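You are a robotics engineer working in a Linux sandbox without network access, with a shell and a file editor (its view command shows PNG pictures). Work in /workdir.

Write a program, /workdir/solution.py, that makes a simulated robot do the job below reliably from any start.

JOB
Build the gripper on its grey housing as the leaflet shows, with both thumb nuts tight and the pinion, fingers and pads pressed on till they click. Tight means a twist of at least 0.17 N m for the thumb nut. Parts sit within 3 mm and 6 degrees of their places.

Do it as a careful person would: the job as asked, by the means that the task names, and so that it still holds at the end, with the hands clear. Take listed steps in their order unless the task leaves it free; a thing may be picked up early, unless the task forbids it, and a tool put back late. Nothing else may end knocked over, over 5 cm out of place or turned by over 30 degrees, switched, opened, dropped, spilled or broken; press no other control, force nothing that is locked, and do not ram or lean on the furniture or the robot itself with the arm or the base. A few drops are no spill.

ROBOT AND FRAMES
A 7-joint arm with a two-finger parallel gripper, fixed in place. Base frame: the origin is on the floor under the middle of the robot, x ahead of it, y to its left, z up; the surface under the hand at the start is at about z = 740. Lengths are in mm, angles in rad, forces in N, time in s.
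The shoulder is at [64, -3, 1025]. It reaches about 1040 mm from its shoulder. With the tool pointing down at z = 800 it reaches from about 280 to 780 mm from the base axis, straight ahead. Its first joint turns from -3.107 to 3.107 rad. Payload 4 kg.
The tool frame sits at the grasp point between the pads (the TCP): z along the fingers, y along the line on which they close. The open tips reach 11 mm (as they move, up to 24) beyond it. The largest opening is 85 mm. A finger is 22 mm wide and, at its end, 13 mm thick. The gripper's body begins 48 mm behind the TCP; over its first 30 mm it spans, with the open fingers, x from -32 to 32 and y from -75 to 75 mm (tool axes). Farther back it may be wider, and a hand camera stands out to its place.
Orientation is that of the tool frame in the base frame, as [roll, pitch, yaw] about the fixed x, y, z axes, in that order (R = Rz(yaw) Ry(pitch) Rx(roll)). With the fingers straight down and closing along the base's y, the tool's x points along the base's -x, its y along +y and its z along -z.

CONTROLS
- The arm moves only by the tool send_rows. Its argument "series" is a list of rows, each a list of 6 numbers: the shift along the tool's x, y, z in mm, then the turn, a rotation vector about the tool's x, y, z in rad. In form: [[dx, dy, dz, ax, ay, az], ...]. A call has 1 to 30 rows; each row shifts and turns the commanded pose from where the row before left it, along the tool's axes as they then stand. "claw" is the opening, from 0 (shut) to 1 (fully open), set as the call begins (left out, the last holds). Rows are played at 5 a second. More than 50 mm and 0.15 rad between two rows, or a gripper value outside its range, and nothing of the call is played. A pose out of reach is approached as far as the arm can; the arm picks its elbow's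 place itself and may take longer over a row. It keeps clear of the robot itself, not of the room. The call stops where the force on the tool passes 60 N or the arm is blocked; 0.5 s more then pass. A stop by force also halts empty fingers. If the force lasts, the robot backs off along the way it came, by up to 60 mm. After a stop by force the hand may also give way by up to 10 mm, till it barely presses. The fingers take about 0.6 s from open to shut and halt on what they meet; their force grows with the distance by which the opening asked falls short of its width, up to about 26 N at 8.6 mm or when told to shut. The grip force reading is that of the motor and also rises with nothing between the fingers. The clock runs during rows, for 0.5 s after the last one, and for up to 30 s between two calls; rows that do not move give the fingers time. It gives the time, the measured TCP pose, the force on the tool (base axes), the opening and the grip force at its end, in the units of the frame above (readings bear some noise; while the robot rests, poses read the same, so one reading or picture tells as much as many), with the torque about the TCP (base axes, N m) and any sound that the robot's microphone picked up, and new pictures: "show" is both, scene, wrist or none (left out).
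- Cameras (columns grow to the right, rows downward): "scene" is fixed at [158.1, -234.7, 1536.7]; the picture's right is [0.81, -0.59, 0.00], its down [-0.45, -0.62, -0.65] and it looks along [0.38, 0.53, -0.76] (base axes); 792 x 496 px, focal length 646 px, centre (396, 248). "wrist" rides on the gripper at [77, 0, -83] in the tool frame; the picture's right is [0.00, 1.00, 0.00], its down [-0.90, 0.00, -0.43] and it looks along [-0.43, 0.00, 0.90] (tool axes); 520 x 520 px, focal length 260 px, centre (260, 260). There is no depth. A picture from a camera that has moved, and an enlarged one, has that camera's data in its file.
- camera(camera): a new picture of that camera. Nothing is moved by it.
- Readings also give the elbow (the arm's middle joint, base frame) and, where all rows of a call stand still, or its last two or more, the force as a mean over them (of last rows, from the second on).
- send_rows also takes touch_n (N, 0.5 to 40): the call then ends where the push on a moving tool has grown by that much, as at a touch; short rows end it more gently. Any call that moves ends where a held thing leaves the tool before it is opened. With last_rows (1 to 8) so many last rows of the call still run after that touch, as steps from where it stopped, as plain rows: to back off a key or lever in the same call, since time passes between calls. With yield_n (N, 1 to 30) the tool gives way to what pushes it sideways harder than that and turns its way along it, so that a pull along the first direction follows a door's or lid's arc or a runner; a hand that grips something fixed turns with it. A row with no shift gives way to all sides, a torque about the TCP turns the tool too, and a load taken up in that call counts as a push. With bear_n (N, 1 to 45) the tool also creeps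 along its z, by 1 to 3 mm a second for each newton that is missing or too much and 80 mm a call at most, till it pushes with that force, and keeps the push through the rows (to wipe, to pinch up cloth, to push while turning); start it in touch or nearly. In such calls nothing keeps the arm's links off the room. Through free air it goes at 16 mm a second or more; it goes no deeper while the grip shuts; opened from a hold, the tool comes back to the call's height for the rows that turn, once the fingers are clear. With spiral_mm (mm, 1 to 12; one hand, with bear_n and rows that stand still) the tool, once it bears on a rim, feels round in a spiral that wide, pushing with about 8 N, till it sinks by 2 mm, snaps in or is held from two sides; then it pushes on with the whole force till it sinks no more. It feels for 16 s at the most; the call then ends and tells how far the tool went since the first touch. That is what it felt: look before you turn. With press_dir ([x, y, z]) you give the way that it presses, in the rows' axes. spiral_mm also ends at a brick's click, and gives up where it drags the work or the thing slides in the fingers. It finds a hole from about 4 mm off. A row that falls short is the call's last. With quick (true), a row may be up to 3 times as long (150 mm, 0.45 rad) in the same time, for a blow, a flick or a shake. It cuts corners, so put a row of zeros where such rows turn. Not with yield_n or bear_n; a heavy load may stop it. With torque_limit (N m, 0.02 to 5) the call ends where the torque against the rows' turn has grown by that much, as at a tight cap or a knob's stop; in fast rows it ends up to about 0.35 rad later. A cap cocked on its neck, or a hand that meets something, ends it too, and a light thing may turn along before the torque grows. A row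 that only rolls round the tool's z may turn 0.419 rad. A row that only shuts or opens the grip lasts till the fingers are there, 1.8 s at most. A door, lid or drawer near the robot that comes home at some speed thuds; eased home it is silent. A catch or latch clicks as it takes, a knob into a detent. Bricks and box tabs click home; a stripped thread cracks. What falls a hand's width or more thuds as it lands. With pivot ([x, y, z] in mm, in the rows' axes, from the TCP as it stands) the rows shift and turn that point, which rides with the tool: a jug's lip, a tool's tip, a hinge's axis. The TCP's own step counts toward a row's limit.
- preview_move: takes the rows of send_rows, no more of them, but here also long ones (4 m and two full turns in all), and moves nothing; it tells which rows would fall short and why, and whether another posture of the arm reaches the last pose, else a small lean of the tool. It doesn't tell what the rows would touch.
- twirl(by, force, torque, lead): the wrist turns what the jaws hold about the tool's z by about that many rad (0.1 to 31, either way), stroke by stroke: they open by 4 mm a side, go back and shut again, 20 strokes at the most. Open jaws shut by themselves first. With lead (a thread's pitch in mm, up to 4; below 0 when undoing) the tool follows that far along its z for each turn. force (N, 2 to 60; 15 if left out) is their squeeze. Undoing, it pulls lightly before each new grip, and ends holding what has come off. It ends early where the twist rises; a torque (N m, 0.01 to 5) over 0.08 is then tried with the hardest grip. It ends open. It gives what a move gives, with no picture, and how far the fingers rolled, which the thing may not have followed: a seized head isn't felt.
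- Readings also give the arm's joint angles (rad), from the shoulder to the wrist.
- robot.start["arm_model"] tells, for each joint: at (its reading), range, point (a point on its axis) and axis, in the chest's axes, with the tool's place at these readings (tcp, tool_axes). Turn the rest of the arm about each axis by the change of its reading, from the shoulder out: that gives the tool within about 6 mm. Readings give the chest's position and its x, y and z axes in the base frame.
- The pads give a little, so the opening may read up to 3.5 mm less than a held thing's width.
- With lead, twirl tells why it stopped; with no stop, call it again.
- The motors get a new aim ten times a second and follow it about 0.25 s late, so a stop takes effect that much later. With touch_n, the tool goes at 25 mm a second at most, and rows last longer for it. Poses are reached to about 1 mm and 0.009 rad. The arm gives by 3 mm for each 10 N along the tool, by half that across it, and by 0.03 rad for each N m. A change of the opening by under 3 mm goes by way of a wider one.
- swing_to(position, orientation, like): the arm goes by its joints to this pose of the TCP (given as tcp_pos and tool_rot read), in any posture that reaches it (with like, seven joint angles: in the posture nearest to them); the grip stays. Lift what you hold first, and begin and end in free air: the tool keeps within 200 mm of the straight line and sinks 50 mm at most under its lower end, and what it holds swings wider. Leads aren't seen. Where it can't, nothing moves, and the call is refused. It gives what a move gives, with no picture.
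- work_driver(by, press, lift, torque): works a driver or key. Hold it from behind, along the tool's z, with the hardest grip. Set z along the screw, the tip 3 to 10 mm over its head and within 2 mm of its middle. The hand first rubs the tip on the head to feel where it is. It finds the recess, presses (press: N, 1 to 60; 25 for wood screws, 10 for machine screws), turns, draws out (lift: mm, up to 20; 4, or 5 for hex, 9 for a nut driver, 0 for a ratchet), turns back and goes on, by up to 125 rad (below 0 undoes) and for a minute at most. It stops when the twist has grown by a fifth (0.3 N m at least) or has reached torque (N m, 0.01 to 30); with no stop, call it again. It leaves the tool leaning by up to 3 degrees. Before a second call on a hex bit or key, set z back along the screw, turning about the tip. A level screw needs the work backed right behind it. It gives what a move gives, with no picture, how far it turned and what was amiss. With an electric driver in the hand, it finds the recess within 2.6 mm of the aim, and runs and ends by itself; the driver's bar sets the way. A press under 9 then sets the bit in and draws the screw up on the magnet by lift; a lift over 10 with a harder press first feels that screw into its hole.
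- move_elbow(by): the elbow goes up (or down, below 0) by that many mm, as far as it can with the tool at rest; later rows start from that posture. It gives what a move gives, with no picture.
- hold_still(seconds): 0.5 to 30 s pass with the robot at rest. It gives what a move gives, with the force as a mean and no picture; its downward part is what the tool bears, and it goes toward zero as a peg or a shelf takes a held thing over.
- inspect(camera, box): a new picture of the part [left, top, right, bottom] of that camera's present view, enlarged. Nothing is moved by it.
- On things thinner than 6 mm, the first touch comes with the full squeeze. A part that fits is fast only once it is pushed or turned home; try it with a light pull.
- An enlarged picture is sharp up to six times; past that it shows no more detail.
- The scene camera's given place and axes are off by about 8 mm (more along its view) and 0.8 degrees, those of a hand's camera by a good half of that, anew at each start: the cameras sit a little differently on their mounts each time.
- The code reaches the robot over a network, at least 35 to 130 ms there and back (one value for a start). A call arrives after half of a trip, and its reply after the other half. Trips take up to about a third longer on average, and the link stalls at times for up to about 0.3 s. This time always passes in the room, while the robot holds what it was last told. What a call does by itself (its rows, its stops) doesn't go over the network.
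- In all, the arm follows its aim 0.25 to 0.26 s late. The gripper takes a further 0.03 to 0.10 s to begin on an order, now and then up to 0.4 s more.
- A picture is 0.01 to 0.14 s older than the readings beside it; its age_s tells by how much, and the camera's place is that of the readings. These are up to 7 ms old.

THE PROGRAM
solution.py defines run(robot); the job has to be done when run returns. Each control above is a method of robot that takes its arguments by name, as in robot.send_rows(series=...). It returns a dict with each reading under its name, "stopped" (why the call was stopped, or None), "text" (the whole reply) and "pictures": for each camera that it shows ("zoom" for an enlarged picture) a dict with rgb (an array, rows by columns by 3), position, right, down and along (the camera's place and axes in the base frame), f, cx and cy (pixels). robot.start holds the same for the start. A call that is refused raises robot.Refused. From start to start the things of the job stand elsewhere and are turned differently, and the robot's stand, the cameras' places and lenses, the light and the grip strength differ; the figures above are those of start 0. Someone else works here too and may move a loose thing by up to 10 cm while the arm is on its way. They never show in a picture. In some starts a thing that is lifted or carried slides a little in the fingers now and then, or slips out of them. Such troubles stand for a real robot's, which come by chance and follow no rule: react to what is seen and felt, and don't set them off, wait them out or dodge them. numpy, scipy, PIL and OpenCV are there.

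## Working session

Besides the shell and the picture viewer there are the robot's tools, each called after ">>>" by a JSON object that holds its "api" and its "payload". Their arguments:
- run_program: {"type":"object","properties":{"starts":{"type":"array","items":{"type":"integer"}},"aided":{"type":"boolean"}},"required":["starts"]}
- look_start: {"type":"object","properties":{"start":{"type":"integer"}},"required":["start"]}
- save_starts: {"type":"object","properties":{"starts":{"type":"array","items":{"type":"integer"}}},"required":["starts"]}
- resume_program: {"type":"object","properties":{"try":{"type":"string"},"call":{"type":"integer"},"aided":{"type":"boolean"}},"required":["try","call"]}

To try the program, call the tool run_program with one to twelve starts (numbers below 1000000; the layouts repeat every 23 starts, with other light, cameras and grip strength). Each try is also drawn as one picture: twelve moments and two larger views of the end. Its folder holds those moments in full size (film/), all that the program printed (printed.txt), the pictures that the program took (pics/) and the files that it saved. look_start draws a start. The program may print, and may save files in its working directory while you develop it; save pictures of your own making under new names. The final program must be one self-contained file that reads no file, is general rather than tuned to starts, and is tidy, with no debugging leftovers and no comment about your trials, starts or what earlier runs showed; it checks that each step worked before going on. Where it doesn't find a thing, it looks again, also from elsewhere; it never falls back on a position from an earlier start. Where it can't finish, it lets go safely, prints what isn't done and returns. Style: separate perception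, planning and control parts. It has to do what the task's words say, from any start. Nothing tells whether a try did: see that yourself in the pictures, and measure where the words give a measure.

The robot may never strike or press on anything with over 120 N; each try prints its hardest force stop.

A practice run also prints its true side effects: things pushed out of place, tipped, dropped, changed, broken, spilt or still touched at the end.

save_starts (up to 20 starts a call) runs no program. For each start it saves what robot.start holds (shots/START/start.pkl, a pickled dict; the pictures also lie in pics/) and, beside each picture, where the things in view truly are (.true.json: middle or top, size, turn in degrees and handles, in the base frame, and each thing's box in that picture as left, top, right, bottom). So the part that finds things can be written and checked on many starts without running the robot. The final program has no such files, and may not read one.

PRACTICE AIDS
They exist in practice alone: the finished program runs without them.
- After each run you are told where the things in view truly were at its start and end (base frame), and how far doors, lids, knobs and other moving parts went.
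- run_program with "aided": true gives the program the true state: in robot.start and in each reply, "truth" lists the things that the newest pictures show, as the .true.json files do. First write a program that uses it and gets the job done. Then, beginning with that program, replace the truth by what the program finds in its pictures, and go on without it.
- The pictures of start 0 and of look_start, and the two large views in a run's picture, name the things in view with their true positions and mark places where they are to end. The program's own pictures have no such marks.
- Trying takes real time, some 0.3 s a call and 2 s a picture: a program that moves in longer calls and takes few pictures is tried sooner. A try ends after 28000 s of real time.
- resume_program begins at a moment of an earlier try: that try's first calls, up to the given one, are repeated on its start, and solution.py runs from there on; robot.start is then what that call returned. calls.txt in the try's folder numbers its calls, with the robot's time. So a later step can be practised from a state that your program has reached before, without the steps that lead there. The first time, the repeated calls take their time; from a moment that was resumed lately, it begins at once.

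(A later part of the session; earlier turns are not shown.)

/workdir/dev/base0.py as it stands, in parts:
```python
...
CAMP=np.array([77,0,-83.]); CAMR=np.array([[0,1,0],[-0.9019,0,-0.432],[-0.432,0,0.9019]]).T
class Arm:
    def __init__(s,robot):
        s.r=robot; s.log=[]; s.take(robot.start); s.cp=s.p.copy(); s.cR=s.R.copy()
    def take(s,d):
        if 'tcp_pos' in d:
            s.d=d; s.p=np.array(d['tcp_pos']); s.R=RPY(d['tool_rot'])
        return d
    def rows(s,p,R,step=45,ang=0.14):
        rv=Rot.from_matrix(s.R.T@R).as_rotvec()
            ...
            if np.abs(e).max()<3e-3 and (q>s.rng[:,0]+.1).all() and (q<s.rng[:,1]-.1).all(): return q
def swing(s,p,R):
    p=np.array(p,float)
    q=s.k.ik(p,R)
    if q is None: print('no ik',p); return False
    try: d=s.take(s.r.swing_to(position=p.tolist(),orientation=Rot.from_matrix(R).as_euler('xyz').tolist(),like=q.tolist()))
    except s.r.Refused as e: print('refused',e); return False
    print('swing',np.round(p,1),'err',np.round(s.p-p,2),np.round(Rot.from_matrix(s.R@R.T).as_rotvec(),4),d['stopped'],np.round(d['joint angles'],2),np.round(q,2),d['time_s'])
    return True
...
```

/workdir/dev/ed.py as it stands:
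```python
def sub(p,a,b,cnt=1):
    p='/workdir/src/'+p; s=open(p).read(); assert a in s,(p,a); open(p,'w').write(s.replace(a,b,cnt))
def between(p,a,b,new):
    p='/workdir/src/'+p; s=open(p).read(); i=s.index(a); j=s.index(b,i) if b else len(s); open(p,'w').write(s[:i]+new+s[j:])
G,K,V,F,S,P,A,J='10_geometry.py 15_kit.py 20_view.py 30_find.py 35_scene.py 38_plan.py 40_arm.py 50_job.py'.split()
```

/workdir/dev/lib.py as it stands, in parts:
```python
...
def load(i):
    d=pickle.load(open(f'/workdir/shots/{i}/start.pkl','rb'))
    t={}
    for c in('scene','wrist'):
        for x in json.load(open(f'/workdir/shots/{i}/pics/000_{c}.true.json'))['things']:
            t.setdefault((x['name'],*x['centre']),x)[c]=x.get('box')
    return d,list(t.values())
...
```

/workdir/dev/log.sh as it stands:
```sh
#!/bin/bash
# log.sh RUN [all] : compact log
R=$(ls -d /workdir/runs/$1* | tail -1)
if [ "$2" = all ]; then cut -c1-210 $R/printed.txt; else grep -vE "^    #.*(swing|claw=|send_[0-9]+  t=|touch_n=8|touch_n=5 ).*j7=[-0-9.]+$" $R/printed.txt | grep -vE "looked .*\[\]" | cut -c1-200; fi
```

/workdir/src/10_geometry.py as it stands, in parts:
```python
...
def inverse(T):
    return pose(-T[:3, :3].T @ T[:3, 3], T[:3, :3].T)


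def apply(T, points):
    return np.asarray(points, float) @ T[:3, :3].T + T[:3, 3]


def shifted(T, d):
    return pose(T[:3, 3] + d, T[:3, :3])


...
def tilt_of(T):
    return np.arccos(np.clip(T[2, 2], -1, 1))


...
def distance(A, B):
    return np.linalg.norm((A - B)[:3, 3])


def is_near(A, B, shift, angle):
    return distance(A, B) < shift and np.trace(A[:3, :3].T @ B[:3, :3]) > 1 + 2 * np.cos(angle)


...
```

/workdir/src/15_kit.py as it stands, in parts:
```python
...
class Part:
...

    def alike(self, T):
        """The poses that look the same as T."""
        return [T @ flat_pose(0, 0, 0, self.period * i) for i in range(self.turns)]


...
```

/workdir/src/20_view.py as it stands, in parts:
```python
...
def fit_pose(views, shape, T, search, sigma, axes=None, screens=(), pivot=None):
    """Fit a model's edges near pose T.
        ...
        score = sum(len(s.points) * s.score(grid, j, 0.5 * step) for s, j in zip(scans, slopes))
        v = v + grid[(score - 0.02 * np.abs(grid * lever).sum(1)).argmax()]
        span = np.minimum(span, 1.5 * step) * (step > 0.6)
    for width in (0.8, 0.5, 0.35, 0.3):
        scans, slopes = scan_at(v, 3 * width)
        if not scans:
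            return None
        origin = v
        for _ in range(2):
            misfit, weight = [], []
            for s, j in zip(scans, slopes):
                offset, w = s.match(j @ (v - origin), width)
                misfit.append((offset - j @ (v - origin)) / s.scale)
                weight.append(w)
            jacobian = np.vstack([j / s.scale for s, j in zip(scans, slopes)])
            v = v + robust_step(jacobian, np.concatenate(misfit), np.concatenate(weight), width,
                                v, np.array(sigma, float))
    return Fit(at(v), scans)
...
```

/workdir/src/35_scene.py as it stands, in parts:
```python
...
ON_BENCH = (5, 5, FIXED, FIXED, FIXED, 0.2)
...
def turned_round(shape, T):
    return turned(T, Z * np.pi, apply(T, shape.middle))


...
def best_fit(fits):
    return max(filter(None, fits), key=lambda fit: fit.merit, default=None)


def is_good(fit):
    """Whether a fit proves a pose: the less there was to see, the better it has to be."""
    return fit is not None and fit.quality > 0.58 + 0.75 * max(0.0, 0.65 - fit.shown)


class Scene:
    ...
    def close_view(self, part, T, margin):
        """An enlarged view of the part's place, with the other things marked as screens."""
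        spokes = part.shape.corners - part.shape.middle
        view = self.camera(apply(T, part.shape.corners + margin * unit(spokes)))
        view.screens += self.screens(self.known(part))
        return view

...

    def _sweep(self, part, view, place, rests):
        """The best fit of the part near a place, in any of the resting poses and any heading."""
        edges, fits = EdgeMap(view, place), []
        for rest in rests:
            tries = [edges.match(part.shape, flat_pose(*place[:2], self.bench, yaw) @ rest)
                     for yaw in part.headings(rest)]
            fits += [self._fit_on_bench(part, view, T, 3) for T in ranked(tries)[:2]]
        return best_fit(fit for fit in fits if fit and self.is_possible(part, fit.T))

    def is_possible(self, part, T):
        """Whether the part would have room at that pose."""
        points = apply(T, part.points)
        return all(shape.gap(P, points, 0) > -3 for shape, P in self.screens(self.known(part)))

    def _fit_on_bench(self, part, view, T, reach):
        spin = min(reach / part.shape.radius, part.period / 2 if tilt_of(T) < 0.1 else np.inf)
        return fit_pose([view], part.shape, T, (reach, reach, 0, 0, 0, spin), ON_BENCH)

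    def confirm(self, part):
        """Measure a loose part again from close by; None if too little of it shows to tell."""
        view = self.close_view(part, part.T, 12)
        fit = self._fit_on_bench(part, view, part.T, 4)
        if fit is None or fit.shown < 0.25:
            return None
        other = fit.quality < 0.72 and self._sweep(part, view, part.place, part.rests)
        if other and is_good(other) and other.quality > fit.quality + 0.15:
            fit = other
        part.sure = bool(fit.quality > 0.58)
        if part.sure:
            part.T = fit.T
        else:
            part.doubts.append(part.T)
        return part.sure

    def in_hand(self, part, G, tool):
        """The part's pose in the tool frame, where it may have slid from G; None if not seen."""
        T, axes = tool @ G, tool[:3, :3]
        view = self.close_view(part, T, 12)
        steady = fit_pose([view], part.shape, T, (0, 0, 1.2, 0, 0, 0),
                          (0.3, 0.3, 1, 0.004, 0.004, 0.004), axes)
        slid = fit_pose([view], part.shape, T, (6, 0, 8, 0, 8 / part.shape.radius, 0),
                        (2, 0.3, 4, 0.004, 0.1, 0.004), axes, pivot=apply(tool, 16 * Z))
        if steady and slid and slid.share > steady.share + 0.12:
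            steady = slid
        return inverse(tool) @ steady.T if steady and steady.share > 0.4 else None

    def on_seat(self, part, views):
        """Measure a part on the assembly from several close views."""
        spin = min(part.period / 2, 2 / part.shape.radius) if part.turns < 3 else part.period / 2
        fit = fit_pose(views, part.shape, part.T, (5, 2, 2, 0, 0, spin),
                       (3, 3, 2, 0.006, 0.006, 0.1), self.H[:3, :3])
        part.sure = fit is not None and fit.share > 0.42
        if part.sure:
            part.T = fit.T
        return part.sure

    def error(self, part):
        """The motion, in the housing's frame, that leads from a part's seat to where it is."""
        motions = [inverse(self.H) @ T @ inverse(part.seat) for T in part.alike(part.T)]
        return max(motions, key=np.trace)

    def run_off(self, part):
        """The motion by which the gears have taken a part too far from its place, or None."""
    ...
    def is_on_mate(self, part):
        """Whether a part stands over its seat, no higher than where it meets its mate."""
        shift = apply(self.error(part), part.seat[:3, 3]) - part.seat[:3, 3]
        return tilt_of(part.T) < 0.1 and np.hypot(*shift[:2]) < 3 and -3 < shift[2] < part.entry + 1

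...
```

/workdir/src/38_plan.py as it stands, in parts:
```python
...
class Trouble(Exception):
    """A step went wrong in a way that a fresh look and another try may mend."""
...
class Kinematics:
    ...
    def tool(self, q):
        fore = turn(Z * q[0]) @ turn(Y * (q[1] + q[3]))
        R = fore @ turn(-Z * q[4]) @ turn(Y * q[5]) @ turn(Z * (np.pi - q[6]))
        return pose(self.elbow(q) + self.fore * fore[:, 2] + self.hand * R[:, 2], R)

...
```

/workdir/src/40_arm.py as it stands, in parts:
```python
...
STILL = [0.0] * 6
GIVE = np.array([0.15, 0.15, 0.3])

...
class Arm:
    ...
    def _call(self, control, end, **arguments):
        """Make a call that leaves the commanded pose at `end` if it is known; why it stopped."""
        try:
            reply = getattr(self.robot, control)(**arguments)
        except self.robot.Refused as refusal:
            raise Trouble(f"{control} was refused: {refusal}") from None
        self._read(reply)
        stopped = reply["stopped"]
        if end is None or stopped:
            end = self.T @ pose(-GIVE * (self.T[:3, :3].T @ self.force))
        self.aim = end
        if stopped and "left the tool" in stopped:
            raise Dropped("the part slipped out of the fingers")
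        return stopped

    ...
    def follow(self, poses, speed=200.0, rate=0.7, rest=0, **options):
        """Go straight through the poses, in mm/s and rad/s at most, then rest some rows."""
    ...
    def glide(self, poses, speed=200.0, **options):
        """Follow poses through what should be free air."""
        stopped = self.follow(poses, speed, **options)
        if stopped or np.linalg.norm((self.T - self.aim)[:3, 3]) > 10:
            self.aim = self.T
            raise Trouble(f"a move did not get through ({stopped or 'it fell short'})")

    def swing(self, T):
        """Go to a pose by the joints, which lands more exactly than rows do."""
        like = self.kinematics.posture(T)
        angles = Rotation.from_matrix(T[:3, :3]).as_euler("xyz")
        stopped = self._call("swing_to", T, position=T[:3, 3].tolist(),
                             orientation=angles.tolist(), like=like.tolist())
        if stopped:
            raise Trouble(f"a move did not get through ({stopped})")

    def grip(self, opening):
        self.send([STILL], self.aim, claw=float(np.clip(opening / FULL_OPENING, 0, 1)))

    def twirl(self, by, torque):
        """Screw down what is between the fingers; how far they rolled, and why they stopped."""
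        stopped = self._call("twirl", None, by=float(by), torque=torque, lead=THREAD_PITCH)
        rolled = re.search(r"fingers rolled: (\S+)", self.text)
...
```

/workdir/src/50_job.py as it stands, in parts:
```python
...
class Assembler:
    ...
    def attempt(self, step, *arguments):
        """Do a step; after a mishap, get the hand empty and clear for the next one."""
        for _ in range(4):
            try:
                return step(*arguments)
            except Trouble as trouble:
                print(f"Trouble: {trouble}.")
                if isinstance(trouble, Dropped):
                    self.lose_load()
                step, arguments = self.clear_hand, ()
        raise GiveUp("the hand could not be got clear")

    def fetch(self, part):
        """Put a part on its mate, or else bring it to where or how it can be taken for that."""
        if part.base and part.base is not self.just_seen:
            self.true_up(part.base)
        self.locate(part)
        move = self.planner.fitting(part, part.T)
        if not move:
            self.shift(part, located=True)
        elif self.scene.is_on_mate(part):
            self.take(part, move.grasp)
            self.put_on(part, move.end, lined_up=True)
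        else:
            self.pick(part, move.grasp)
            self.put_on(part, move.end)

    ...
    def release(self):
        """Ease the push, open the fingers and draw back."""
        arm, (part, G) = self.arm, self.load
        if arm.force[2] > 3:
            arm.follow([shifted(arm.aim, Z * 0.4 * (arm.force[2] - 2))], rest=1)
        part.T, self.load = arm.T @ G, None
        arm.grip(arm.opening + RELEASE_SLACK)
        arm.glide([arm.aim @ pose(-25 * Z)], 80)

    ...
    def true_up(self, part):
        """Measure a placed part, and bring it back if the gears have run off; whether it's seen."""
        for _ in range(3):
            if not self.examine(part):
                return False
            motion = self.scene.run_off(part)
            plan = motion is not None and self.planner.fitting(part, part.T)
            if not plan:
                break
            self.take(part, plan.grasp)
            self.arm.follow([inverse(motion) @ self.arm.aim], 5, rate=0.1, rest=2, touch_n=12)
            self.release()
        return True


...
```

```bash
cd /workdir; dev/log.sh 024_start29 all | sed -n 1,140p; cat dev/s17.py | cut -c1-200 | head -30
```

```text
    #1 send_1 claw=0.235 t=2 p=[439.1, -136.1, 1050.8] F=[0.15, -0.03, 0.14] M=0.0 o=19.8 j3=0.51 j7=-2.66
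    #2 swing  t=11 p=[507.1, -268.1, 1085.2] F=[0.2, 0.5, -0.2] M=-0.03 o=19.8 j3=0.02 j7=0.01
    #4 swing  t=14 p=[391.1, -349.7, 942.1] F=[0.0, 0.2, 0.2] M=-0.01 o=19.8 j3=0.01 j7=0.26
    #6 swing  t=18 p=[498.3, -300.3, 939.8] F=[0.5, 0.4, -0.1] M=0.01 o=19.8 j3=0.02 j7=-0.82
    #8 swing  t=22 p=[662.4, -294.5, 941.3] F=[-0.2, 0.9, -0.1] M=-0.03 o=19.8 j3=-0.01 j7=-1.75
    #10 swing  t=26 p=[546.8, -251.5, 956.5] F=[-0.2, 0.0, 0.1] M=0.0 o=19.8 j3=0.09 j7=-2.64
    #12 swing  t=34 p=[519.3, -145.0, 941.9] F=[0.3, 0.2, -0.2] M=0.02 o=19.8 j3=0.00 j7=-0.25
    #14 swing  t=38 p=[524.3, -262.2, 940.0] F=[-0.2, -1.0, -0.4] M=-0.03 o=19.8 j3=-0.00 j7=0.85
    #16 swing  t=41 p=[594.8, -410.1, 942.1] F=[-0.1, 0.0, 0.4] M=-0.02 o=19.8 j3=-0.04 j7=1.75
  housing 3.2s ([524.64, -283.92, 740.53], [-0.0, 0.0, -2.357]) ([-1.22, 0.59, -13.71], [-0.006, -0.009, 0.003]) [0.65, 0.63, 0.58, 0.66, 0.72, 0.72, 0.74]
    #18 swing  t=50 p=[521.0, -283.9, 1039.6] F=[0.8, 0.4, -0.1] M=0.01 o=19.8 j3=0.02 j7=0.02
  tell cover 0.72/0.59/0.99 n=6 0.8s ([623.3, -442.2, 744.5], 45, 0) [410, 410, 410, 410, 414, -62] d001_tell_cover
  tell blue rack 0.97/0.96/0.77 n=4 0.5s ([625.4, -326.2, 757.5], 24, 0) [482, 482, -265, -265] d002_tell_blue_rack
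  tell red rack 0.70/0.83/0.93 n=4 0.6s ([466.7, -148.1, 757.5], 178, 0) [530, 530, -324, -324] d003_tell_red_rack
  tell blue finger 0.78/0.84/1.00 n=2 0.1s ([411.0, -517.3, 783.5], 46, 0) [328, 328] d004_tell_blue_finger
  tell red finger 0.85/0.87/0.98 n=1 0.1s ([686.6, -220.5, 783.5], 138, 0) [308] d005_tell_red_finger
  tell servo 0.77/0.96/0.81 n=4 0.5s ([586.3, -167.9, 765.0], 45, 0) [-86, -148, 308, 282] d006_tell_servo
  tell sensor pad 0.31/0.42/1.00 n=3 0.2s ([430.1, -391.8, 752.5], 49, 0) [-45, -30, -69] d007_tell_sensor_pad
  tell sensor pad 0.20/0.29/1.00 n=4 0.3s ([488.3, -579.5, 752.5], 84, 0) [-133, -133, -84, -130] d008_tell_sensor_pad
  tell rubber pad 0.93/0.50/0.22 n=3 0.2s ([505.8, -342.8, 752.5], 135, 0) [4, 26, 22] d009_tell_rubber_pad
  tell rubber pad 0.50/0.53/0.78 n=3 0.2s ([561.4, -316.3, 752.5], 135, 0) [-13, -17, 24] d010_tell_rubber_pad
  tell thumb nut at the blue end 0.80/0.76/1.00 n=1 0.0s ([482.5, -581.2, 747.5], 0, 0) [136] d011_tell_thumb_nut_a
  tell thumb nut at the red end 0.99/0.99/1.00 n=1 0.0s ([426.3, -387.5, 747.5], 0, 0) [201] d012_tell_thumb_nut_a
  looked 7.4s unsure: ['pinion', 'sensor pad', 'rubber pad']
    #32 swing  t=61 p=[329.6, -473.0, 1038.9] F=[-0.7, 0.3, -1.1] M=0.04 o=19.8 j3=-0.02 j7=-0.00
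  tell sensor pad 0.95/0.98/1.00 n=1 0.0s ([352.8, -273.5, 752.5], 102, 0) [262] d013_tell_sensor_pad
  tell rubber pad 0.84/0.97/0.69 n=1 0.0s ([536.9, -192.5, 752.5], 137, 0) [187] d014_tell_rubber_pad
  looked 0.6s unsure: ['pinion']
    #36 swing  t=65 p=[677.0, -89.1, 1037.0] F=[0.1, 0.8, -0.2] M=-0.01 o=19.8 j3=-0.00 j7=0.00
  tell pinion 0.83/0.87/1.00 n=1 0.2s ([886.5, -162.6, 749.6], 10, 0) [493] d015_tell_pinion
  looked 0.4s unsure: []
  fitting servo 0.1s (19.8, 34, 39, 0.07, [0.0, 0.0, 0.0])
  fitting blue rack 0.2s (12, 26, 22, 2.02, [0.0, 0.0, 0.0])
  fitting thumb nut at the red end 0.1s (24.6, 39, 22, 0.06, [0.0, 0.0, 0.0])
  fitting rubber pad 0.0s None
== rubber pad (call 38, t=65, cpu 15)
    #39 swing  t=70 p=[528.0, -202.6, 888.0] F=[-0.4, -0.6, -0.1] M=-0.01 o=19.8 j3=-0.01 j7=1.12
  looked 0.1s unsure: []
  confirm rubber pad 0.97/0.99/0.69 ([0.66, 1.42, 0.0], [-0.0, 0.0, 0.001]) d017_confirm_rubber_pad
  shifting rubber pad 1.5s (27, 38, 6.69, 'tilt', 14, 14, 'esc', [0.0, 0.0, 0.0], ([549.42, -23.76, 740.53], [0.0, 0.0, 3.142]))
  fitting rubber pad 0.0s None
  shifting rubber pad 0.4s (27, 33, 2.67, 'tilt', 14, 14, 'esc', [0.0, 0.0, 0.0], ([544.61, -72.5, 740.53], [0.0, 0.0, 3.142]))
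== servo (call 41, t=70, cpu 17)
    #42 swing  t=76 p=[576.4, -166.8, 914.0] F=[0.0, -0.3, -0.2] M=0.0 o=19.8 j3=0.02 j7=0.02
  looked 0.1s unsure: []
  confirm servo 0.95/0.98/0.82 ([-0.13, 1.02, 0.0], [-0.0, -0.0, 0.001]) d018_confirm_servo
  shifting servo 0.4s (19.8, 34, 0.07, 'tilt', 0, 0, 'esc', [0.0, 0.0, 0.0], ([550.0, 0.73, 740.53], [0.0, 0.0, 0.0]))
    #45 send_1 claw=0.398 t=78 p=[576.4, -166.9, 914.0] F=[-0.1, 0.06, 0.52] M=0.0 o=33.7 j3=0.02 j7=0.02
    #46 swing  t=82 p=[585.4, -167.1, 869.6] F=[0.3, 0.2, -0.2] M=0.01 o=33.7 j3=-0.03 j7=1.07
    #47 send_2 touch_n=8 t=84 p=[586.2, -168.3, 822.7] F=[-0.2, -0.5, 0.2] M=0.01 o=33.7 j3=-0.03 j7=1.07
  confirm servo 0.95/0.99/1.00 ([-0.87, -0.51, 0.0], [-0.0, -0.0, -0.01]) d019_confirm_servo
    #49 swing  t=85 p=[585.4, -168.1, 822.0] F=[0.2, 0.1, -0.7] M=-0.07 o=33.7 j3=-0.03 j7=1.07
    #50 send_9 touch_n=5 t=87 p=[585.0, -168.5, 781.8] F=[-0.6, -0.2, -0.3] M=0.04 o=33.7 j3=-0.03 j7=1.06
    #51 send_1 claw=0 t=88 p=[585.0, -168.5, 781.9] F=[-0.08, -0.1, -0.01] M=0.02 o=19.9 j3=-0.02 j7=1.06
    #52 send_2  t=89 p=[584.2, -167.5, 806.4] F=[0.3, 0.1, -0.6] M=0.0 o=19.9 j3=-0.03 j7=1.06
    #53 send_18  t=94 p=[549.4, 2.1, 845.2] F=[0.1, 0.1, -0.6] M=0.0 o=19.9 j3=0.17 j7=0.12
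    #54 swing  t=95 p=[549.2, 0.9, 844.6] F=[-0.8, -0.8, -1.2] M=-0.02 o=19.9 j3=0.02 j7=0.02
    #55 send_2 touch_n=8 t=97 p=[549.6, 0.8, 797.3] F=[-0.1, -0.7, -0.2] M=0.0 o=19.9 j3=0.02 j7=0.02
  inhand servo [('0.90/0.96/1.00', [-0.05, -0.04, 0.43], [0.001, 0.001, -0.001]), ('0.92/0.97/1.00', [-0.12, -0.04, 0.61], [0.001, 0.004, -0.001])] d020_hand_servo
    #57 send_8 touch_n=3 t=100 p=[549.6, 0.1, 782.0] F=[-0.9, -0.2, 0.2] M=0.01 o=19.9 j3=0.02 j7=0.02 stopped in row 8: TOUCH; th
    #58 send_1 claw=0.328 t=101 p=[549.5, 0.1, 781.9] F=[-0.39, -0.02, -0.03] M=0.0 o=28.1 j3=0.02 j7=0.02
    #59 send_2  t=102 p=[549.3, 1.3, 807.4] F=[-0.3, 0.1, 0.4] M=0.01 o=28.1 j3=0.02 j7=0.01
== servo (call 59, t=102, cpu 18)
    #60 send_3  t=103 p=[549.4, 0.0, 880.6] F=[0.2, -0.1, -0.4] M=-0.02 o=28.1 j3=0.02 j7=0.01
    #61 swing  t=104 p=[540.1, -1.6, 913.8] F=[-0.5, 0.6, 0.7] M=-0.02 o=28.1 j3=0.02 j7=0.02
  looked 0.1s unsure: []
  confirm servo 0.91/0.98/0.75 ([0.18, -0.07, -0.0], [0.0, -0.0, 0.01]) d021_confirm_servo
  fitting servo 0.0s (19.8, 34, 39, 0.0, [0.0, 0.0, 0.0])
    #64 send_1 claw=0.398 t=105 p=[540.2, -1.6, 913.4] F=[0.09, -0.32, 0.01] M=0.03 o=33.9 j3=0.02 j7=0.02
    #65 swing  t=106 p=[550.0, 0.9, 869.4] F=[0.2, -0.5, 0.7] M=0.01 o=33.9 j3=0.02 j7=0.02
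    #66 send_2 touch_n=8 t=109 p=[550.0, 0.6, 821.1] F=[-0.4, 0.1, -0.1] M=0.01 o=33.9 j3=0.02 j7=0.03
  confirm servo 0.96/1.00/1.00 ([0.14, -0.38, 0.0], [-0.0, -0.0, -0.004]) d022_confirm_servo
    #68 swing  t=110 p=[550.1, 0.5, 821.6] F=[-0.1, -0.4, -1.0] M=-0.01 o=33.9 j3=0.02 j7=0.02
    #69 send_9 touch_n=5 t=112 p=[550.5, 0.7, 781.9] F=[0.8, -0.3, 0.2] M=-0.02 o=33.9 j3=0.02 j7=0.02
    #70 send_1 claw=0 t=113 p=[550.5, 0.7, 782.1] F=[0.09, 0.0, -0.14] M=0.04 o=20.1 j3=0.02 j7=0.02
    #71 send_2  t=114 p=[550.2, -0.3, 808.3] F=[0.9, 0.1, -0.7] M=0.01 o=20.1 j3=0.02 j7=0.02
    #72 send_24  t=120 p=[531.4, -277.4, 868.8] F=[1.0, 0.5, -1.1] M=-0.02 o=20.1 j3=0.62 j7=-1.46
    #73 swing  t=122 p=[531.7, -276.4, 867.9] F=[0.8, 0.7, -0.2] M=0.0 o=20.1 j3=0.02 j7=-1.81
    #74 send_2 touch_n=8 t=124 p=[532.3, -276.5, 831.1] F=[0.1, -0.3, -0.6] M=-0.01 o=20.1 j3=0.02 j7=-1.81
  inhand servo [('0.91/0.91/1.00', [-0.01, -0.03, 0.38], [0.001, 0.0, -0.001]), ('0.90/0.94/1.00', [-0.12, -0.01, 0.56], [0.001, 0.002, -0.001])] d023_hand_servo
    #76 swing  t=125 p=[531.5, -276.7, 825.2] F=[0.3, 0.4, -0.4] M=0.01 o=20.1 j3=0.02 j7=-1.81
    #77 send_9 touch_n=3 t=128 p=[531.7, -276.8, 808.1] F=[0.2, -0.5, -0.6] M=0.03 o=20.1 j3=0.03 j7=-1.80 stopped in row 9: TOUCH; th
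  insert True ([-0.02, -0.04, -0.17], [0.0, -0.002, 0.003]) []
    #78 send_1 claw=0.331 t=129 p=[531.7, -276.8, 808.1] F=[-0.15, -0.15, -0.05] M=0.02 o=27.8 j3=0.03 j7=-1.80
    #79 send_2  t=130 p=[531.6, -276.7, 832.7] F=[-0.5, -0.5, -0.7] M=-0.01 o=27.8 j3=0.03 j7=-1.80
== servo (call 79, t=130, cpu 18)
    #80 send_2  t=131 p=[532.7, -276.7, 882.1] F=[0.0, 0.4, -0.7] M=0.03 o=27.8 j3=0.04 j7=-1.80
    #81 swing  t=132 p=[534.3, -268.0, 889.5] F=[-0.4, -0.8, -0.2] M=-0.04 o=27.8 j3=-0.02 j7=-1.60
    #83 swing  t=142 p=[529.3, -285.1, 888.9] F=[0.4, -0.2, -0.7] M=-0.02 o=27.8 j3=-0.02 j7=1.57
  onseat servo 0.85/0.94/0.75 views=2 off [0.27, -0.11, 1.23] [0.1, -0.1, 0.4] d024_seat_servo
== pinion (call 84, t=142, cpu 19)
    #85 swing  t=148 p=[818.4, -151.4, 903.3] F=[0.5, 0.2, 0.2] M=0.01 o=27.8 j3=-0.00 j7=0.01
  looked 0.1s unsure: []
  confirm pinion 0.95/1.00/0.67 ([-0.97, -0.07, 0.0], [-0.0, 0.0, -0.0]) d025_confirm_pinion
  fitting pinion 0.0s None
== pinion (call 87, t=148, cpu 19)
  shifting pinion 7.7s (16.1, 30, 4.24, 'tilt', 24, 24, 'esc', [0.0, 0.0, 0.0], ([549.42, -23.76, 740.53], [0.0, 0.0, 1.571]))
    #88 send_1 claw=0.354 t=157 p=[818.4, -151.3, 903.4] F=[0.23, 0.35, -0.06] M=-0.02 o=30.2 j3=0.00 j7=0.00
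    #89 swing  t=159 p=[868.9, -154.6, 879.3] F=[0.3, -0.2, -0.1] M=0.0 o=30.2 j3=0.05 j7=-0.36
    #90 send_3 touch_n=8 t=163 p=[869.2, -155.6, 795.6] F=[-0.9, -0.9, 0.3] M=0.03 o=30.2 j3=0.06 j7=-0.39
  confirm pinion 0.94/1.00/0.73 ([0.43, 0.43, 0.0], [0.0, 0.0, 0.001]) d026_confirm_pinion
    #92 swing  t=164 p=[869.8, -153.2, 795.9] F=[-0.2, 0.1, -0.1] M=0.01 o=30.2 j3=0.01 j7=-0.41
    #93 send_6 touch_n=5 t=166 p=[877.5, -158.2, 775.2] F=[0.1, -0.6, 0.2] M=-0.04 o=30.2 j3=0.01 j7=-0.40
    #94 send_1 claw=0 t=167 p=[877.6, -158.2, 775.6] F=[0.13, 0.26, 0.15] M=0.02 o=15.7 j3=0.01 j7=-0.40
    #95 send_2  t=168 p=[876.6, -157.3, 801.0] F=[0.9, 0.2, 0.1] M=0.01 o=15.7 j3=0.01 j7=-0.39
    #96 send_27  t=174 p=[544.3, -30.8, 837.4] F=[0.2, 0.6, 0.8] M=0.0 o=15.7 j3=-0.73 j7=1.01
    #97 swing  t=177 p=[544.0, -30.9, 838.5] F=[0.3, 0.5, -1.2] M=0.01 o=15.7 j3=-0.04 j7=1.77
    #98 send_2 touch_n=8 t=180 p=[544.6, -31.6, 789.5] F=[0.4, 1.3, -0.5] M=0.0 o=15.7 j3=-0.10 j7=1.90
  inhand pinion [('0.91/0.98/0.39', [-0.11, -0.0, -0.3], [0.0, 0.0, -0.0]), ('0.94/0.98/0.39', [-0.71, 0.02, 0.54], [-0.0, 0.002, 0.0])] d027_hand_pinion
    #100 send_9 touch_n=3 t=182 p=[544.8, -30.6, 775.6] F=[1.2, 0.7, 0.3] M=0.01 o=15.7 j3=-0.12 j7=1.92 stopped in row 9: TOUCH; th
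    #101 send_1 claw=0.279 t=184 p=[544.8, -30.6, 775.5] F=[-0.11, 0.29, 0.1] M=0.0 o=23.8 j3=-0.12 j7=1.92
    #102 send_2  t=184 p=[536.7, -39.2, 798.0] F=[0.9, 1.1, 0.1] M=-0.03 o=23.8 j3=-0.10 j7=1.90
== pinion (call 102, t=184, cpu 27)
    #103 send_3  t=186 p=[537.4, -38.5, 881.8] F=[0.4, -0.1, 0.2] M=-0.02 o=23.8 j3=-0.01 j7=1.71
    #104 swing  t=191 p=[536.2, -25.6, 884.8] F=[-0.3, -0.2, -0.5] M=0.03 o=23.8 j3=0.01 j7=0.02
  looked 0.1s unsure: []
  confirm pinion 0.91/0.87/0.72 ([0.72, -1.1, 0.0], [-0.0, 0.0, 0.0]) d028_confirm_pinion
  fitting pinion 1.1s (16.1, 30, 22, 1.5, [0.0, 0.0, 0.0])
    #107 send_1 claw=0.354 t=194 p=[536.0, -25.7, 884.6] F=[-0.1, -0.16, 0.23] M=-0.01 o=29.6 j3=0.01 j7=0.02
    #108 swing  t=195 p=[550.5, -22.9, 871.9] F=[0.5, -0.8, -0.6] M=0.01 o=29.6 j3=0.01 j7=-0.07
    #109 send_3 touch_n=8 t=199 p=[550.6, -23.4, 799.5] F=[-0.4, 0.1, -0.2] M=0.01 o=29.6 j3=0.01 j7=-0.07
  confirm pinion 0.89/0.92/1.00 ([-0.02, 0.27, 0.0], [-0.0, -0.0, 0.0]) d029_confirm_pinion
    #111 swing  t=200 p=[550.7, -23.4, 799.8] F=[-0.5, -0.2, 0.6] M=-0.01 o=29.6 j3=0.01 j7=-0.07
    #112 send_6 touch_n=5 t=201 p=[549.8, -23.1, 777.7] F=[-0.5, 0.3, 0.1] M=-0.05 o=29.6 j3=0.01 j7=-0.07
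    #113 send_1 claw=0 t=202 p=[550.0, -23.2, 778.2] F=[-0.08, -0.19, 0.46] M=-0.01 o=14.8 j3=0.01 j7=-0.07
    #114 send_2  t=203 p=[550.9, -23.2, 802.8] F=[-0.7, 0.8, -0.4] M=-0.01 o=14.8 j3=0.01 j7=-0.07
    #115 send_19  t=208 p=[524.9, -285.0, 877.6] F=[1.0, 0.1, 0.8] M=0.01 o=14.8 j3=0.11 j7=0.15
    #116 swing  t=209 p=[523.9, -283.9, 874.4] F=[-1.0, 0.6, -0.3] M=-0.05 o=14.8 j3=0.02 j7=0.10
    #117 send_1 touch_n=8 t=210 p=[524.5, -283.0, 863.3] F=[-0.9, 0.4, -0.1] M=0.0 o=14.8 j3=0.02 j7=0.10
  inhand pinion [('0.82/0.91/0.67', [-0.04, 0.23, -0.31], [-0.001, 0.0, 0.001]), ('0.82/0.91/0.67', [-0.02, 0.23, -0.34], [-0.002, 0.001, 0.001])] d030_hand_pinion
    #119 swing  t=211 p=[524.4, -283.9, 855.6] F=[0.4, 0.3, 0.6] M=0.0 o=14.8 j3=0.02 j7=0.10
    #120 send_6 touch_n=3 t=213 p=[523.8, -283.4, 844.9] F=[0.3, -0.9, 0.4] M=-0.01 o=14.8 j3=0.02 j7=0.10 heard: snap stopped in row 6: TOUCH; th
  insert True ([0.24, 0.29, 0.62], [-0.002, -0.002, -0.001]) ['snap']
    #121 send_1 claw=0.268 t=214 p=[523.8, -283.4, 844.9] F=[-0.03, 0.07, 0.17] M=-0.01 o=23.1 j3=0.02 j7=0.10
    #122 send_2  t=215 p=[523.0, -283.2, 871.1] F=[0.5, 0.6, -0.3] M=-0.01 o=23.1 j3=0.02 j7=0.10
== pinion (call 122, t=215, cpu 29)
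    #123 send_1  t=216 p=[523.3, -283.4, 882.7] F=[0.5, 0.1, 0.2] M=-0.01 o=23.1 j3=0.02 j7=0.10
    #124 swing  t=221 p=[521.5, -292.5, 899.9] F=[0.1, 0.1, -0.4] M=0.01 o=23.1 j3=-0.01 j7=1.58
    #126 swing  t=231 p=[526.4, -275.5, 900.1] F=[0.0, 0.0, -1.0] M=0.01 o=23.1 j3=0.04 j7=-1.56
  onseat pinion 0.90/0.93/1.00 views=2 off [0.39, -0.23, 0.85] [0.1, 0.1, 0.2] d031_seat_pinion
def findH(robot):
    hs=housing_shape(); p=robot.start['pictures']['scene']; v=View(p,stated_camera(p))
    T=ColourMaps(v).spot(hs,'grey',[np.eye(4)],np.pi,lambda p:250<np.hypot(*p[:2])<900 and p[0]>0,5)[0][1]
    if apply(inverse(T),(0,0,740))[1]>0: T=T@flat_pose(0,0,0,np.pi)
    return fit_pose([v],hs,T,(6,6,0,0,0,.08),(5,5,.01,1e-4,1e-4,.1)).T
def choose(a,T,Ps,site,cyaws):
    best=None
    for c in cyaws:
        g0=pose(np.array(site)+Z*23,turn(Z*c)@DOWN)
        for P in Ps:
            qs=[a.kinematics.posture(x@g0) for x in (T,P)]
            if any(q is None for q in qs): continue
            s=sum(q[6]**2 for q in qs)
            if best is None or s<best[0]: best=(s,c,P)
    return best[1:]
def sym(P,n): return [P@flat_pose(0,0,0,2*np.pi*i/n) for i in range(n)]
def press(a,G,P,forces):
    for n in forces:
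        a.send([STILL]*10,bear_n=n); where(a,G,P)

def resume(robot):
    st=dict(robot.start); st['arm_model']={'at': [-0.40771, 0.30561, -1.03184, 1.69175, 0.2714, 1.29922, 2.46406], 'range': [[-3.05433, 3.05433], [-2.19911, 2.19911], [-3.05433, 3.05433], [0.03491, 2.
    p={'position': [324.5, 138.6, 1118.8], 'right': [0.0006, 1.0, -0.0002], 'down': [0.9033, -0.0004, 0.429], 'along': [0.429, -0.0005, -0.9033], 'f': 259.6, 'cx': 260.0, 'cy': 260.0, 'age_s': 0.104, 
    robot=Spy(robot); robot.start=st
    a=Arm(robot); a.mount,H=map(np.array,([[-0.003869088549338487, -0.9009387933847935, -0.43392893511282415, 74.94737863900819], [0.9999921143336945, -0.00387430564317912, -0.0008723681621488581, -0.
    return robot,a,H
```

```bash
cd /workdir; python3 -c "
import json
d=json.load(open('shots/3/pics/000_scene.true.json'))
print({k:v for k,v in d.items() if k!='things'})
for t in d['things']: print(t)
"; grep -n -B12 -A25 "slipped" runs/024_start36/printed.txt | cut -c1-220; grep -n -B4 -A3 "REFUSED" runs/02[34]*/printed.txt | cut -c1-260; df -h /workdir | tail -1; du -sh runs
```

```text
{'time_s': 0.0}
{'name': 'servo', 'centre': [423.0, 500.0, 764.0], 'size': [40.0, 20.0, 49.0], 'yaw': 45.0, 'tilt': 0, 'foot_top_z': [740.0, 789.0], 'box': [341, 365, 366, 387]}
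{'name': 'slotted cover', 'centre': [632.0, 248.0, 744.0], 'size': [188.0, 58.0, 8.0], 'yaw': -92.0, 'tilt': 0, 'foot_top_z': [740.0, 748.0], 'box': [345, 214, 433, 274]}
{'name': 'toothed rack', 'centre': [661.0, 417.0, 757.0], 'size': [100.0, 36.0, 34.0], 'yaw': 26.0, 'tilt': 0, 'foot_top_z': [740.0, 774.0], 'box': [295, 260, 342, 290]}
{'name': 'toothed rack', 'centre': [459.0, 99.0, 757.0], 'size': [100.0, 36.0, 34.0], 'yaw': -44.0, 'tilt': 0, 'foot_top_z': [740.0, 774.0], 'box': [491, 237, 509, 278]}
{'name': 'pinion', 'centre': [527.0, 494.0, 749.0], 'size': [32.0, 31.0, 18.0], 'yaw': 90.0, 'tilt': 0, 'foot_top_z': [740.0, 758.0], 'box': [314, 333, 331, 349]}
{'name': 'gripper finger', 'centre': [589.0, 590.0, 783.0], 'size': [22.0, 34.0, 86.0], 'yaw': 88.0, 'tilt': 0, 'foot_top_z': [740.0, 826.0], 'box': [250, 318, 269, 355]}
{'name': 'rubber pad', 'centre': [700.0, 212.0, 752.0], 'size': [16.0, 27.0, 24.0], 'yaw': 3.0, 'tilt': 0, 'foot_top_z': [740.0, 764.0], 'box': [376, 206, 390, 223]}
{'name': 'thumb nut', 'centre': [641.0, 100.0, 747.0], 'size': [25.0, 24.0, 14.0], 'yaw': -14.0, 'tilt': 0, 'foot_top_z': [740.0, 754.0], 'box': [434, 201, 446, 212]}
{'name': 'gripper finger', 'centre': [513.0, 414.0, 783.0], 'size': [22.0, 34.0, 86.0], 'yaw': 109.0, 'tilt': 0, 'foot_top_z': [740.0, 826.0], 'box': [352, 294, 370, 330]}
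{'name': 'sensor pad', 'centre': [545.0, 124.0, 752.0], 'size': [16.0, 31.0, 24.0], 'yaw': 159.0, 'tilt': 0, 'foot_top_z': [740.0, 764.0], 'box': [454, 228, 471, 243]}
{'name': 'thumb nut', 'centre': [392.0, 244.0, 747.0], 'size': [25.0, 24.0, 14.0], 'yaw': 14.0, 'tilt': 0, 'foot_top_z': [740.0, 754.0], 'box': [464, 307, 478, 321]}
343-  looked 0.1s unsure: []
344-  confirm red finger 0.74/0.93/0.79 ([0.59, 0.31, -0.0], [-0.0, -0.0, -0.004]) d055_confirm_red_finger
345-  fitting red finger 0.0s (6, 20, 31, 0.04, [0.0, 0.0, 0.0])
346-    #321 send_1 claw=0.235 t=1010 p=[456.5, 437.9, 961.3] F=[0.07, 0.29, -0.05] M=-0.03 o=20.1 j3=-0.03 j7=0.00
347-    #322 swing  t=1013 p=[451.9, 441.0, 882.7] F=[-0.3, -0.9, 0.0] M=-0.01 o=20.1 j3=0.02 j7=-0.83
348-    #323 send_1 touch_n=8 t=1015 p=[452.0, 440.6, 859.4] F=[-0.3, 0.4, 0.2] M=-0.01 o=20.1 j3=0.01 j7=-0.83
349-  confirm red finger 0.90/0.95/0.89 ([-0.07, 0.2, 0.0], [0.0, -0.0, 0.002]) d056_confirm_red_finger
350-    #325 swing  t=1016 p=[452.2, 440.8, 858.9] F=[-1.1, -0.3, -0.6] M=-0.01 o=20.1 j3=0.01 j7=-0.83
351-    #326 send_8 touch_n=5 t=1018 p=[452.9, 440.3, 828.7] F=[-0.8, 0.3, 0.5] M=-0.02 o=20.1 j3=0.01 j7=-0.83
352-    #327 send_1 claw=0 t=1019 p=[452.9, 440.4, 828.8] F=[0.03, 0.17, 0.15] M=-0.01 o=6.2 j3=0.01 j7=-0.83
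353-    #328 send_2  t=1020 p=[452.8, 441.2, 854.5] F=[-0.9, 0.2, -0.3] M=0.0 o=6.2 j3=0.02 j7=-0.83
354-    #329 send_16  t=1024 p=[517.4, 274.3, 956.8] F=[0.3, -0.7, 0.3] M=-0.03 o=0.0 j3=0.02 j7=-0.53 heard: thud stopped in row 16: the held thing left the tool; the commanded pose is now 
355:Trouble: the part slipped out of the fingers.
356-    #330 send_1  t=1025 p=[516.5, 275.9, 956.8] F=[0.31, 0.1, -0.07] M=0.01 o=0.0 j3=0.02 j7=-0.53
357-== red finger (call 330, t=1025, cpu 32)
358-    #331 swing  t=1028 p=[505.5, 220.1, 929.2] F=[0.0, -0.3, 0.0] M=-0.03 o=0.0 j3=0.02 j7=-1.57
359-    #333 send_30  t=1035 p=[516.3, 220.9, 928.6] F=[0.4, -0.1, -0.1] M=0.04 o=0.0 j3=-0.64 j7=0.85
360-    #334 send_5  t=1037 p=[517.4, 221.0, 929.3] F=[-0.4, -0.6, -0.3] M=0.01 o=0.0 j3=-0.73 j7=1.20
361-    #335 swing  t=1040 p=[517.6, 221.7, 929.0] F=[0.6, -1.5, 0.9] M=0.01 o=0.0 j3=-0.02 j7=1.57
362-  onseat red rack 0.83/0.74/0.23 views=2 off [-0.64, -0.59, 0.78] [-0.0, 0.1, -1.2] d057_seat_red_rack
363-    #337 swing  t=1046 p=[484.3, 247.7, 1002.0] F=[0.1, 0.1, 0.1] M=-0.04 o=0.0 j3=-0.01 j7=0.01
364-  tell red finger 0.71/0.64/0.67 n=11 1.6s ([487.9, 341.9, 783.8], 90, 0) [123, -8, -8, 120, 125, -84, -132, -93, -89, -8, -10] d058_tell_red_finger
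365-  looked 2.1s unsure: []
366-    #340 swing  t=1050 p=[493.0, 338.0, 962.0] F=[0.1, -0.1, 0.3] M=0.0 o=0.0 j3=-0.01 j7=0.01
367-  looked 0.1s unsure: []
368-  confirm red finger 0.75/0.75/0.76 ([0.13, 0.22, -0.0], [0.0, 0.0, 0.005]) d059_confirm_red_finger
369-  fitting red finger 0.1s (6, 15, 31, 0.8, [0.0, 0.0, 0.0])
370-    #343 send_1 claw=0.176 t=1052 p=[493.0, 338.1, 962.4] F=[0.01, -0.06, 0.05] M=-0.01 o=14.9 j3=-0.01 j7=0.01
371-    #344 swing  t=1055 p=[488.0, 342.2, 883.4] F=[0.3, -0.1, -0.5] M=-0.01 o=14.9 j3=0.01 j7=-0.66
372-    #345 send_1 touch_n=8 t=1056 p=[489.3, 341.4, 858.9] F=[0.2, -0.4, -0.2] M=0.01 o=14.9 j3=0.01 j7=-0.66
373-  confirm red finger 0.91/0.95/0.91 ([-0.36, -0.12, 0.0], [-0.0, 0.0, 0.002]) d060_confirm_red_finger
374-    #347 swing  t=1058 p=[488.3, 341.1, 858.9] F=[0.5, 0.1, 0.4] M=0.01 o=14.9 j3=0.01 j7=-0.66
375-    #348 send_8 touch_n=5 t=1060 p=[487.7, 342.0, 828.5] F=[0.5, 0.6, -1.2] M=0.02 o=14.9 j3=0.01 j7=-0.66
376-    #349 send_1 claw=0 t=1061 p=[487.7, 342.1, 828.6] F=[0.14, -0.06, 0.09] M=-0.04 o=6.0 j3=0.01 j7=-0.66
377-    #350 send_2  t=1062 p=[488.2, 342.9, 853.3] F=[0.1, -0.5, 0.0] M=0.01 o=6.0 j3=0.01 j7=-0.66
378-    #351 send_12  t=1065 p=[521.9, 258.8, 948.4] F=[0.7, -0.2, 0.8] M=0.01 o=6.0 j3=0.02 j7=-0.50
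379-    #352 swing  t=1066 p=[522.0, 258.5, 948.3] F=[0.3, 0.1, 0.1] M=-0.05 o=6.0 j3=0.02 j7=-0.50
380-    #353 send_1 touch_n=8 t=1067 p=[521.4, 258.1, 936.9] F=[-0.1, -0.3, 0.1] M=-0.01 o=6.0 j3=0.02 j7=-0.50
runs/024_start42/printed.txt-164-    #154 send_8 touch_n=5 t=277 p=[213.5, 716.7, 776.1] F=[-0.4, -0.5, -0.6] M=0.0 o=25.2 j3=-0.04 j7=0.73
runs/024_start42/printed.txt-165-    #155 send_1 claw=0 t=278 p=[213.3, 716.8, 776.1] F=[-0.08, 0.0, 0.31] M=-0.01 o=12.1 j3=-0.04 j7=0.73
runs/024_start42/printed.txt-166-    #156 send_2  t=279 p=[213.8, 716.7, 801.0] F=[-0.1, 0.3, -0.4] M=0.0 o=12.1 j3=-0.03 j7=0.72
runs/024_start42/printed.txt-167-    #157 send_27  t=286 p=[140.2, 508.2, 838.3] F=[-0.3, 0.2, -0.4] M=0.01 o=12.1 j3=0.73 j7=-0.37
runs/024_start42/printed.txt:168:  REFUSED swing_to it found no way there; nothing moved {'position': [140.1356173700584, 508.5585754731635, 839.1133210294395], 'orientation': [3.141592653589793, -0.41887902047863923, 0.7853981633974478], 'like': [1.5919554965
runs/024_start42/printed.txt-169-Trouble: swing_to was refused: it found no way there; nothing moved.
runs/024_start42/printed.txt-170-    #159 send_1  t=287 p=[140.4, 508.0, 858.2] F=[0.1, -0.9, -0.7] M=-0.02 o=12.1 j3=0.87 j7=-0.26
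runs/024_start42/printed.txt-171-    #160 send_30  t=294 p=[130.7, 467.3, 840.1] F=[0.4, -0.9, -0.8] M=0.02 o=12.1 j3=0.28 j7=1.50
/dev/vda        252G  1.7G   80G   3% /
240M	runs
```

```bash
cd /workdir; cp -r src dev/old/src_024; cd dev; cat > /tmp/e.py <<'EOF'
from ed import *
# 1, 2: reverse check, is_good, candidates
sub(S,'''    return fit is not None and fit.quality > 0.58 + 0.75 * max(0.0, 0.65 - fit.shown)
''','''    return fit is not None and fit.shown > 0.35 \\
        and fit.quality > 0.58 + 0.75 * max(0.0, 0.65 - fit.shown)
''')
between(S,'        for _ in range(2):\n            if not found:','    def _sweep','''        for _ in range(4):
            if not found:
                return
            places = np.array([apply(T, part.shape.middle) for T in found])
            together = np.linalg.norm(places - places[0], axis=1) < max(20, part.shape.radius / 2)
            fit = self._tell_pose(part, list(itertools.compress(found, together))[:4], rests)
            if is_good(fit) and not (fit.quality < 0.78 and part.was_doubted(fit.T)):
                part.T, part.sure = fit.T, True
                return
            found = list(itertools.compress(found, ~together))

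    def _tell_pose(self, part, guesses, rests):
        """The best fit among the guesses, else among all poses near them."""
        view = self.close_view(part, guesses[0], 22)
        fits = [self._fit_on_bench(part, view, T, 7) for T in guesses]
        fits = [fit for fit in fits if fit and self.is_possible(part, fit.T)]
        if len(rests) > 1 or not any(fit.quality > 0.7 for fit in fits):
            fits.append(self._sweep(part, view, apply(guesses[0], part.shape.middle), rests))
        return best_fit(fits)

''')
between(S,'    def _fit_on_bench','    def confirm','''    def _fit_on_bench(self, part, view, T, reach):
        """The better fit near a pose on the bench: this way round, or the other."""
        upright = tilt_of(T) < 0.1
        spin = min(reach / part.shape.radius, part.period / 2 if upright else np.inf)
        search = (reach, reach, 0, 0, 0, spin)
        fit = fit_pose([view], part.shape, T, search, ON_BENCH)
        if upright and part.turns > 1:
            return fit
        other = turned_round(part.shape, fit.T if fit else T)
        return best_fit([fit, fit_pose([view], part.shape, other, search, ON_BENCH)])

''')
between(S,'    def in_hand','    def error','''    def in_hand(self, part, G, tool):
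        """The part's pose in the tool frame, where it may have slid from G; None if not seen."""
        T, axes, radius = tool @ G, tool[:3, :3], part.shape.radius
        view, tips = self.close_view(part, T, 16), apply(tool, 16 * Z)
        steady = fit_pose([view], part.shape, T, (0, 0, 1.2, 0, 0, 0),
                          (0.3, 0.3, 1, 0.004, 0.004, 0.004), axes)
        spun = fit_pose([view], part.shape, T, (1, 1, 2, 0, 0, min(part.period / 2, 6 / radius)),
                        (1, 0.5, 2, 0.004, 0.004, 0.1), axes, pivot=tips)
        slid = [fit_pose([view], part.shape, shifted(T, depth * axes[:, 2]),
                         (6, 0, 6, 0, 9 / radius, 0), (2, 0.3, 4, 0.004, 0.1, 0.004), axes,
                         pivot=tips) for depth in (2, 13)]
        fits = [(fit.share - 0.12 * (fit is not steady), fit) for fit in (steady, spun, *slid)
                if fit and fit.shown > 0.2]
        _, fit = max(fits, key=lambda t: t[0], default=(0, None))
        return inverse(tool) @ fit.T if fit and fit.share > 0.5 else None

    def on_seat(self, part, views):
        """Measure a part on the assembly from several close views."""
        spin = min(part.period / 2, 2 / part.shape.radius) if part.turns < 3 else part.period / 2
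        guesses = [part.T] + [turned_round(part.shape, part.T)] * (part.turns == 1)
        fit = best_fit(fit_pose(views, part.shape, T, (5, 2, 2, 0, 0, spin),
                                (3, 3, 2, 0.006, 0.006, 0.1), self.H[:3, :3]) for T in guesses)
        part.sure = fit is not None and fit.share > 0.45
        if part.sure:
            part.T = fit.T
        return part.sure

''')
sub(K,'''    def alike(self, T):''','''    def was_doubted(self, T):
        return any(is_near(other, doubt, 8, 0.3) for other in self.alike(T) for doubt in self.doubts)

    def alike(self, T):''')
# 4: arm
sub(A,'GIVE = np.array([0.15, 0.15, 0.3])','GIVE = np.array([0.2, 0.2, 0.55])')
sub(A,'''class Arm:''','''class Refusal(Trouble):
    """The robot would not make a move, and nothing has moved."""


class Arm:''')
sub(A,'raise Trouble(f"{control} was refused','raise Refusal(f"{control} was refused')
between(A,'        if stopped or np.linalg.norm((self.T - self.aim)','    def swing','''        miss = distance(self.T, self.aim)
        if stopped or miss > 5:
            self.aim = self.T
        if stopped or miss > 15:
            raise Trouble(f"a move did not get through ({stopped or 'it fell short'})")

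''')
between(A,'        stopped = self._call("swing_to"','    def grip','''        try:
            stopped = self._call("swing_to", T, position=T[:3, 3].tolist(),
                                 orientation=angles.tolist(), like=like.tolist())
        except Refusal:
            if not is_near(self.T, T, 20, 0.3):
                raise
            stopped = self.follow([T], 30, rest=1)
        if stopped:
            raise Trouble(f"a move did not get through ({stopped})")

''')
sub(J,'''        if arm.force[2] > 3:
            arm.follow([shifted(arm.aim, Z * 0.4 * (arm.force[2] - 2))], rest=1)
''','''        for _ in range(3):
            if arm.force[2] > 3.5:
                arm.follow([shifted(arm.aim, Z * GIVE[2] * (arm.force[2] - 2))], 20, rest=1)
''')
sub(J,'''        elif self.scene.is_on_mate(part):
''','''        elif self.scene.is_on_mate(part) and is_near(part.T, move.end, part.entry + 3, 0.1):
''')
EOF
python3 /tmp/e.py; cat tplan.py | head -40; cat states.py
```

```text
from states import *
def fix(i,sc,t):
    if i==18: sc.parts[0].T=flat_pose(776,188,sc.bench,np.radians(75))
    if i==12: sc.parts[6].T=flat_pose(293,-197,sc.bench,0); sc.parts[6].sure=True
def shift(sc,pl,part,waiting=()):
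    t1=time.time(); g=pl.shifting(part,waiting); b=pl.blocker(part,g,waiting)
    if b: return f'<{part.name[:9]} blocked ({g and round(g.grasp.cost,1)})>'+shift(sc,pl,b,waiting+(part,))
    s=f'[{part.name[:9]} r={np.linalg.norm((part.place-pl.kinematics.shoulder)[:2]):.0f} '
    if g:
        n=inverse(g.grasp.before)@g.grasp.G
        s+=f'tilt{round(180-np.degrees(tilt_of(part.T@inverse(g[0].G))))} w{g[0].width} o{g[0].opening:.0f} c{g[0].cost:.1f}'+(f' nudge{distance(n,np.eye(4)):.0f}/{yaw_of(n):.2f}' if not is_near(n,np.eye(4),.1,.01) else ''); s+=f" esc{np.linalg.norm(g[0].escape):.0f}"*bool(g[0].escape.any()); part.T=g.end
    else: s+='NONE'
    return s+f' {time.time()-t1:.0f}s]'
if __name__=='__main__':
  for i in map(int,sys.argv[1:]):
    sc,pl,st,t,D=surveyed(i); fix(i,sc,t); out=[]; t0=time.time()
    for part in pl.hemmed_in(): out.append('early'+shift(sc,pl,part))
    for part in sc.parts:
        for k in range(4):
            f=pl.fitting(part,part.T)
            if f: break
            out.append(shift(sc,pl,part))
            if 'NONE' in out[-1]: break
        if not f or f[0].cost>3.5 or f[0].escape.any(): out.append(f'{part.name[:9]} '+(f'{f[0].width:.0f}/{f[0].cost:.1f} e{np.linalg.norm(f[0].escape):.0f}' if f else 'FAIL'))
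        part.T=sc.H@part.seat; part.placed=part.sure=True
    print(i,f'{time.time()-t0:.0f}s',' '.join(out),flush=True)
from lib import *
import os
def surveyed(i):
    D=sorted(glob.glob(f'/workdir/runs/0[12][0-9]_start{i}'))
    D=[d for d in D if int(d.split('/')[-1][:3]) in (19,20,21,22) and glob.glob(d+'/state*')][0]
    n=int(sorted(glob.glob(D+'/state*'))[0][-11:-7]); R=D.split('/')[-1]
    st=pickle.load(gzip.open(f'{D}/state{n:04d}.pkl.gz')); sc=Scene(None); sc.H=st['H']; sc.terrain=Terrain(st['terrain'][0])
    sc.terrain.bare=np.unpackbits(st['terrain'][1])[:361*361].reshape(361,361); sc.terrain.heights=st['terrain'][2].astype(float)
    for p,x in zip(sc.parts,st['parts']): p.T,p.sure,p.placed,p.done=x
    d,t=load(i)
    return sc,Planner(Kinematics(d),sc),st,t,D
if __name__=='__main__':
  for i in range(23):
    sc,pl,st,t,D=surveyed(i); out=[]
    C=np.array([x['centre'] for x in t],float)
    for p in sc.parts:
        if p.T is None: out.append(p.name+' MISSING'); continue
        e=np.linalg.norm(C[:,:2]-p.place[:2],axis=1).min()
        if e>2.5: out.append(f'{p.name} off {e:.1f} at {np.round(p.place)}')
    print(i,np.round(sc.H[:3,3],1),round(np.degrees(yaw_of(sc.H)),1),'sh',np.round(pl.kinematics.shoulder),'r',round(np.linalg.norm((sc.H[:3,3]-pl.kinematics.shoulder)[:2])),out)Traceback (most recent call last):
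  File "/tmp/e.py", line 1, in <module>
    from ed import *
ModuleNotFoundError: No module named 'ed'
```

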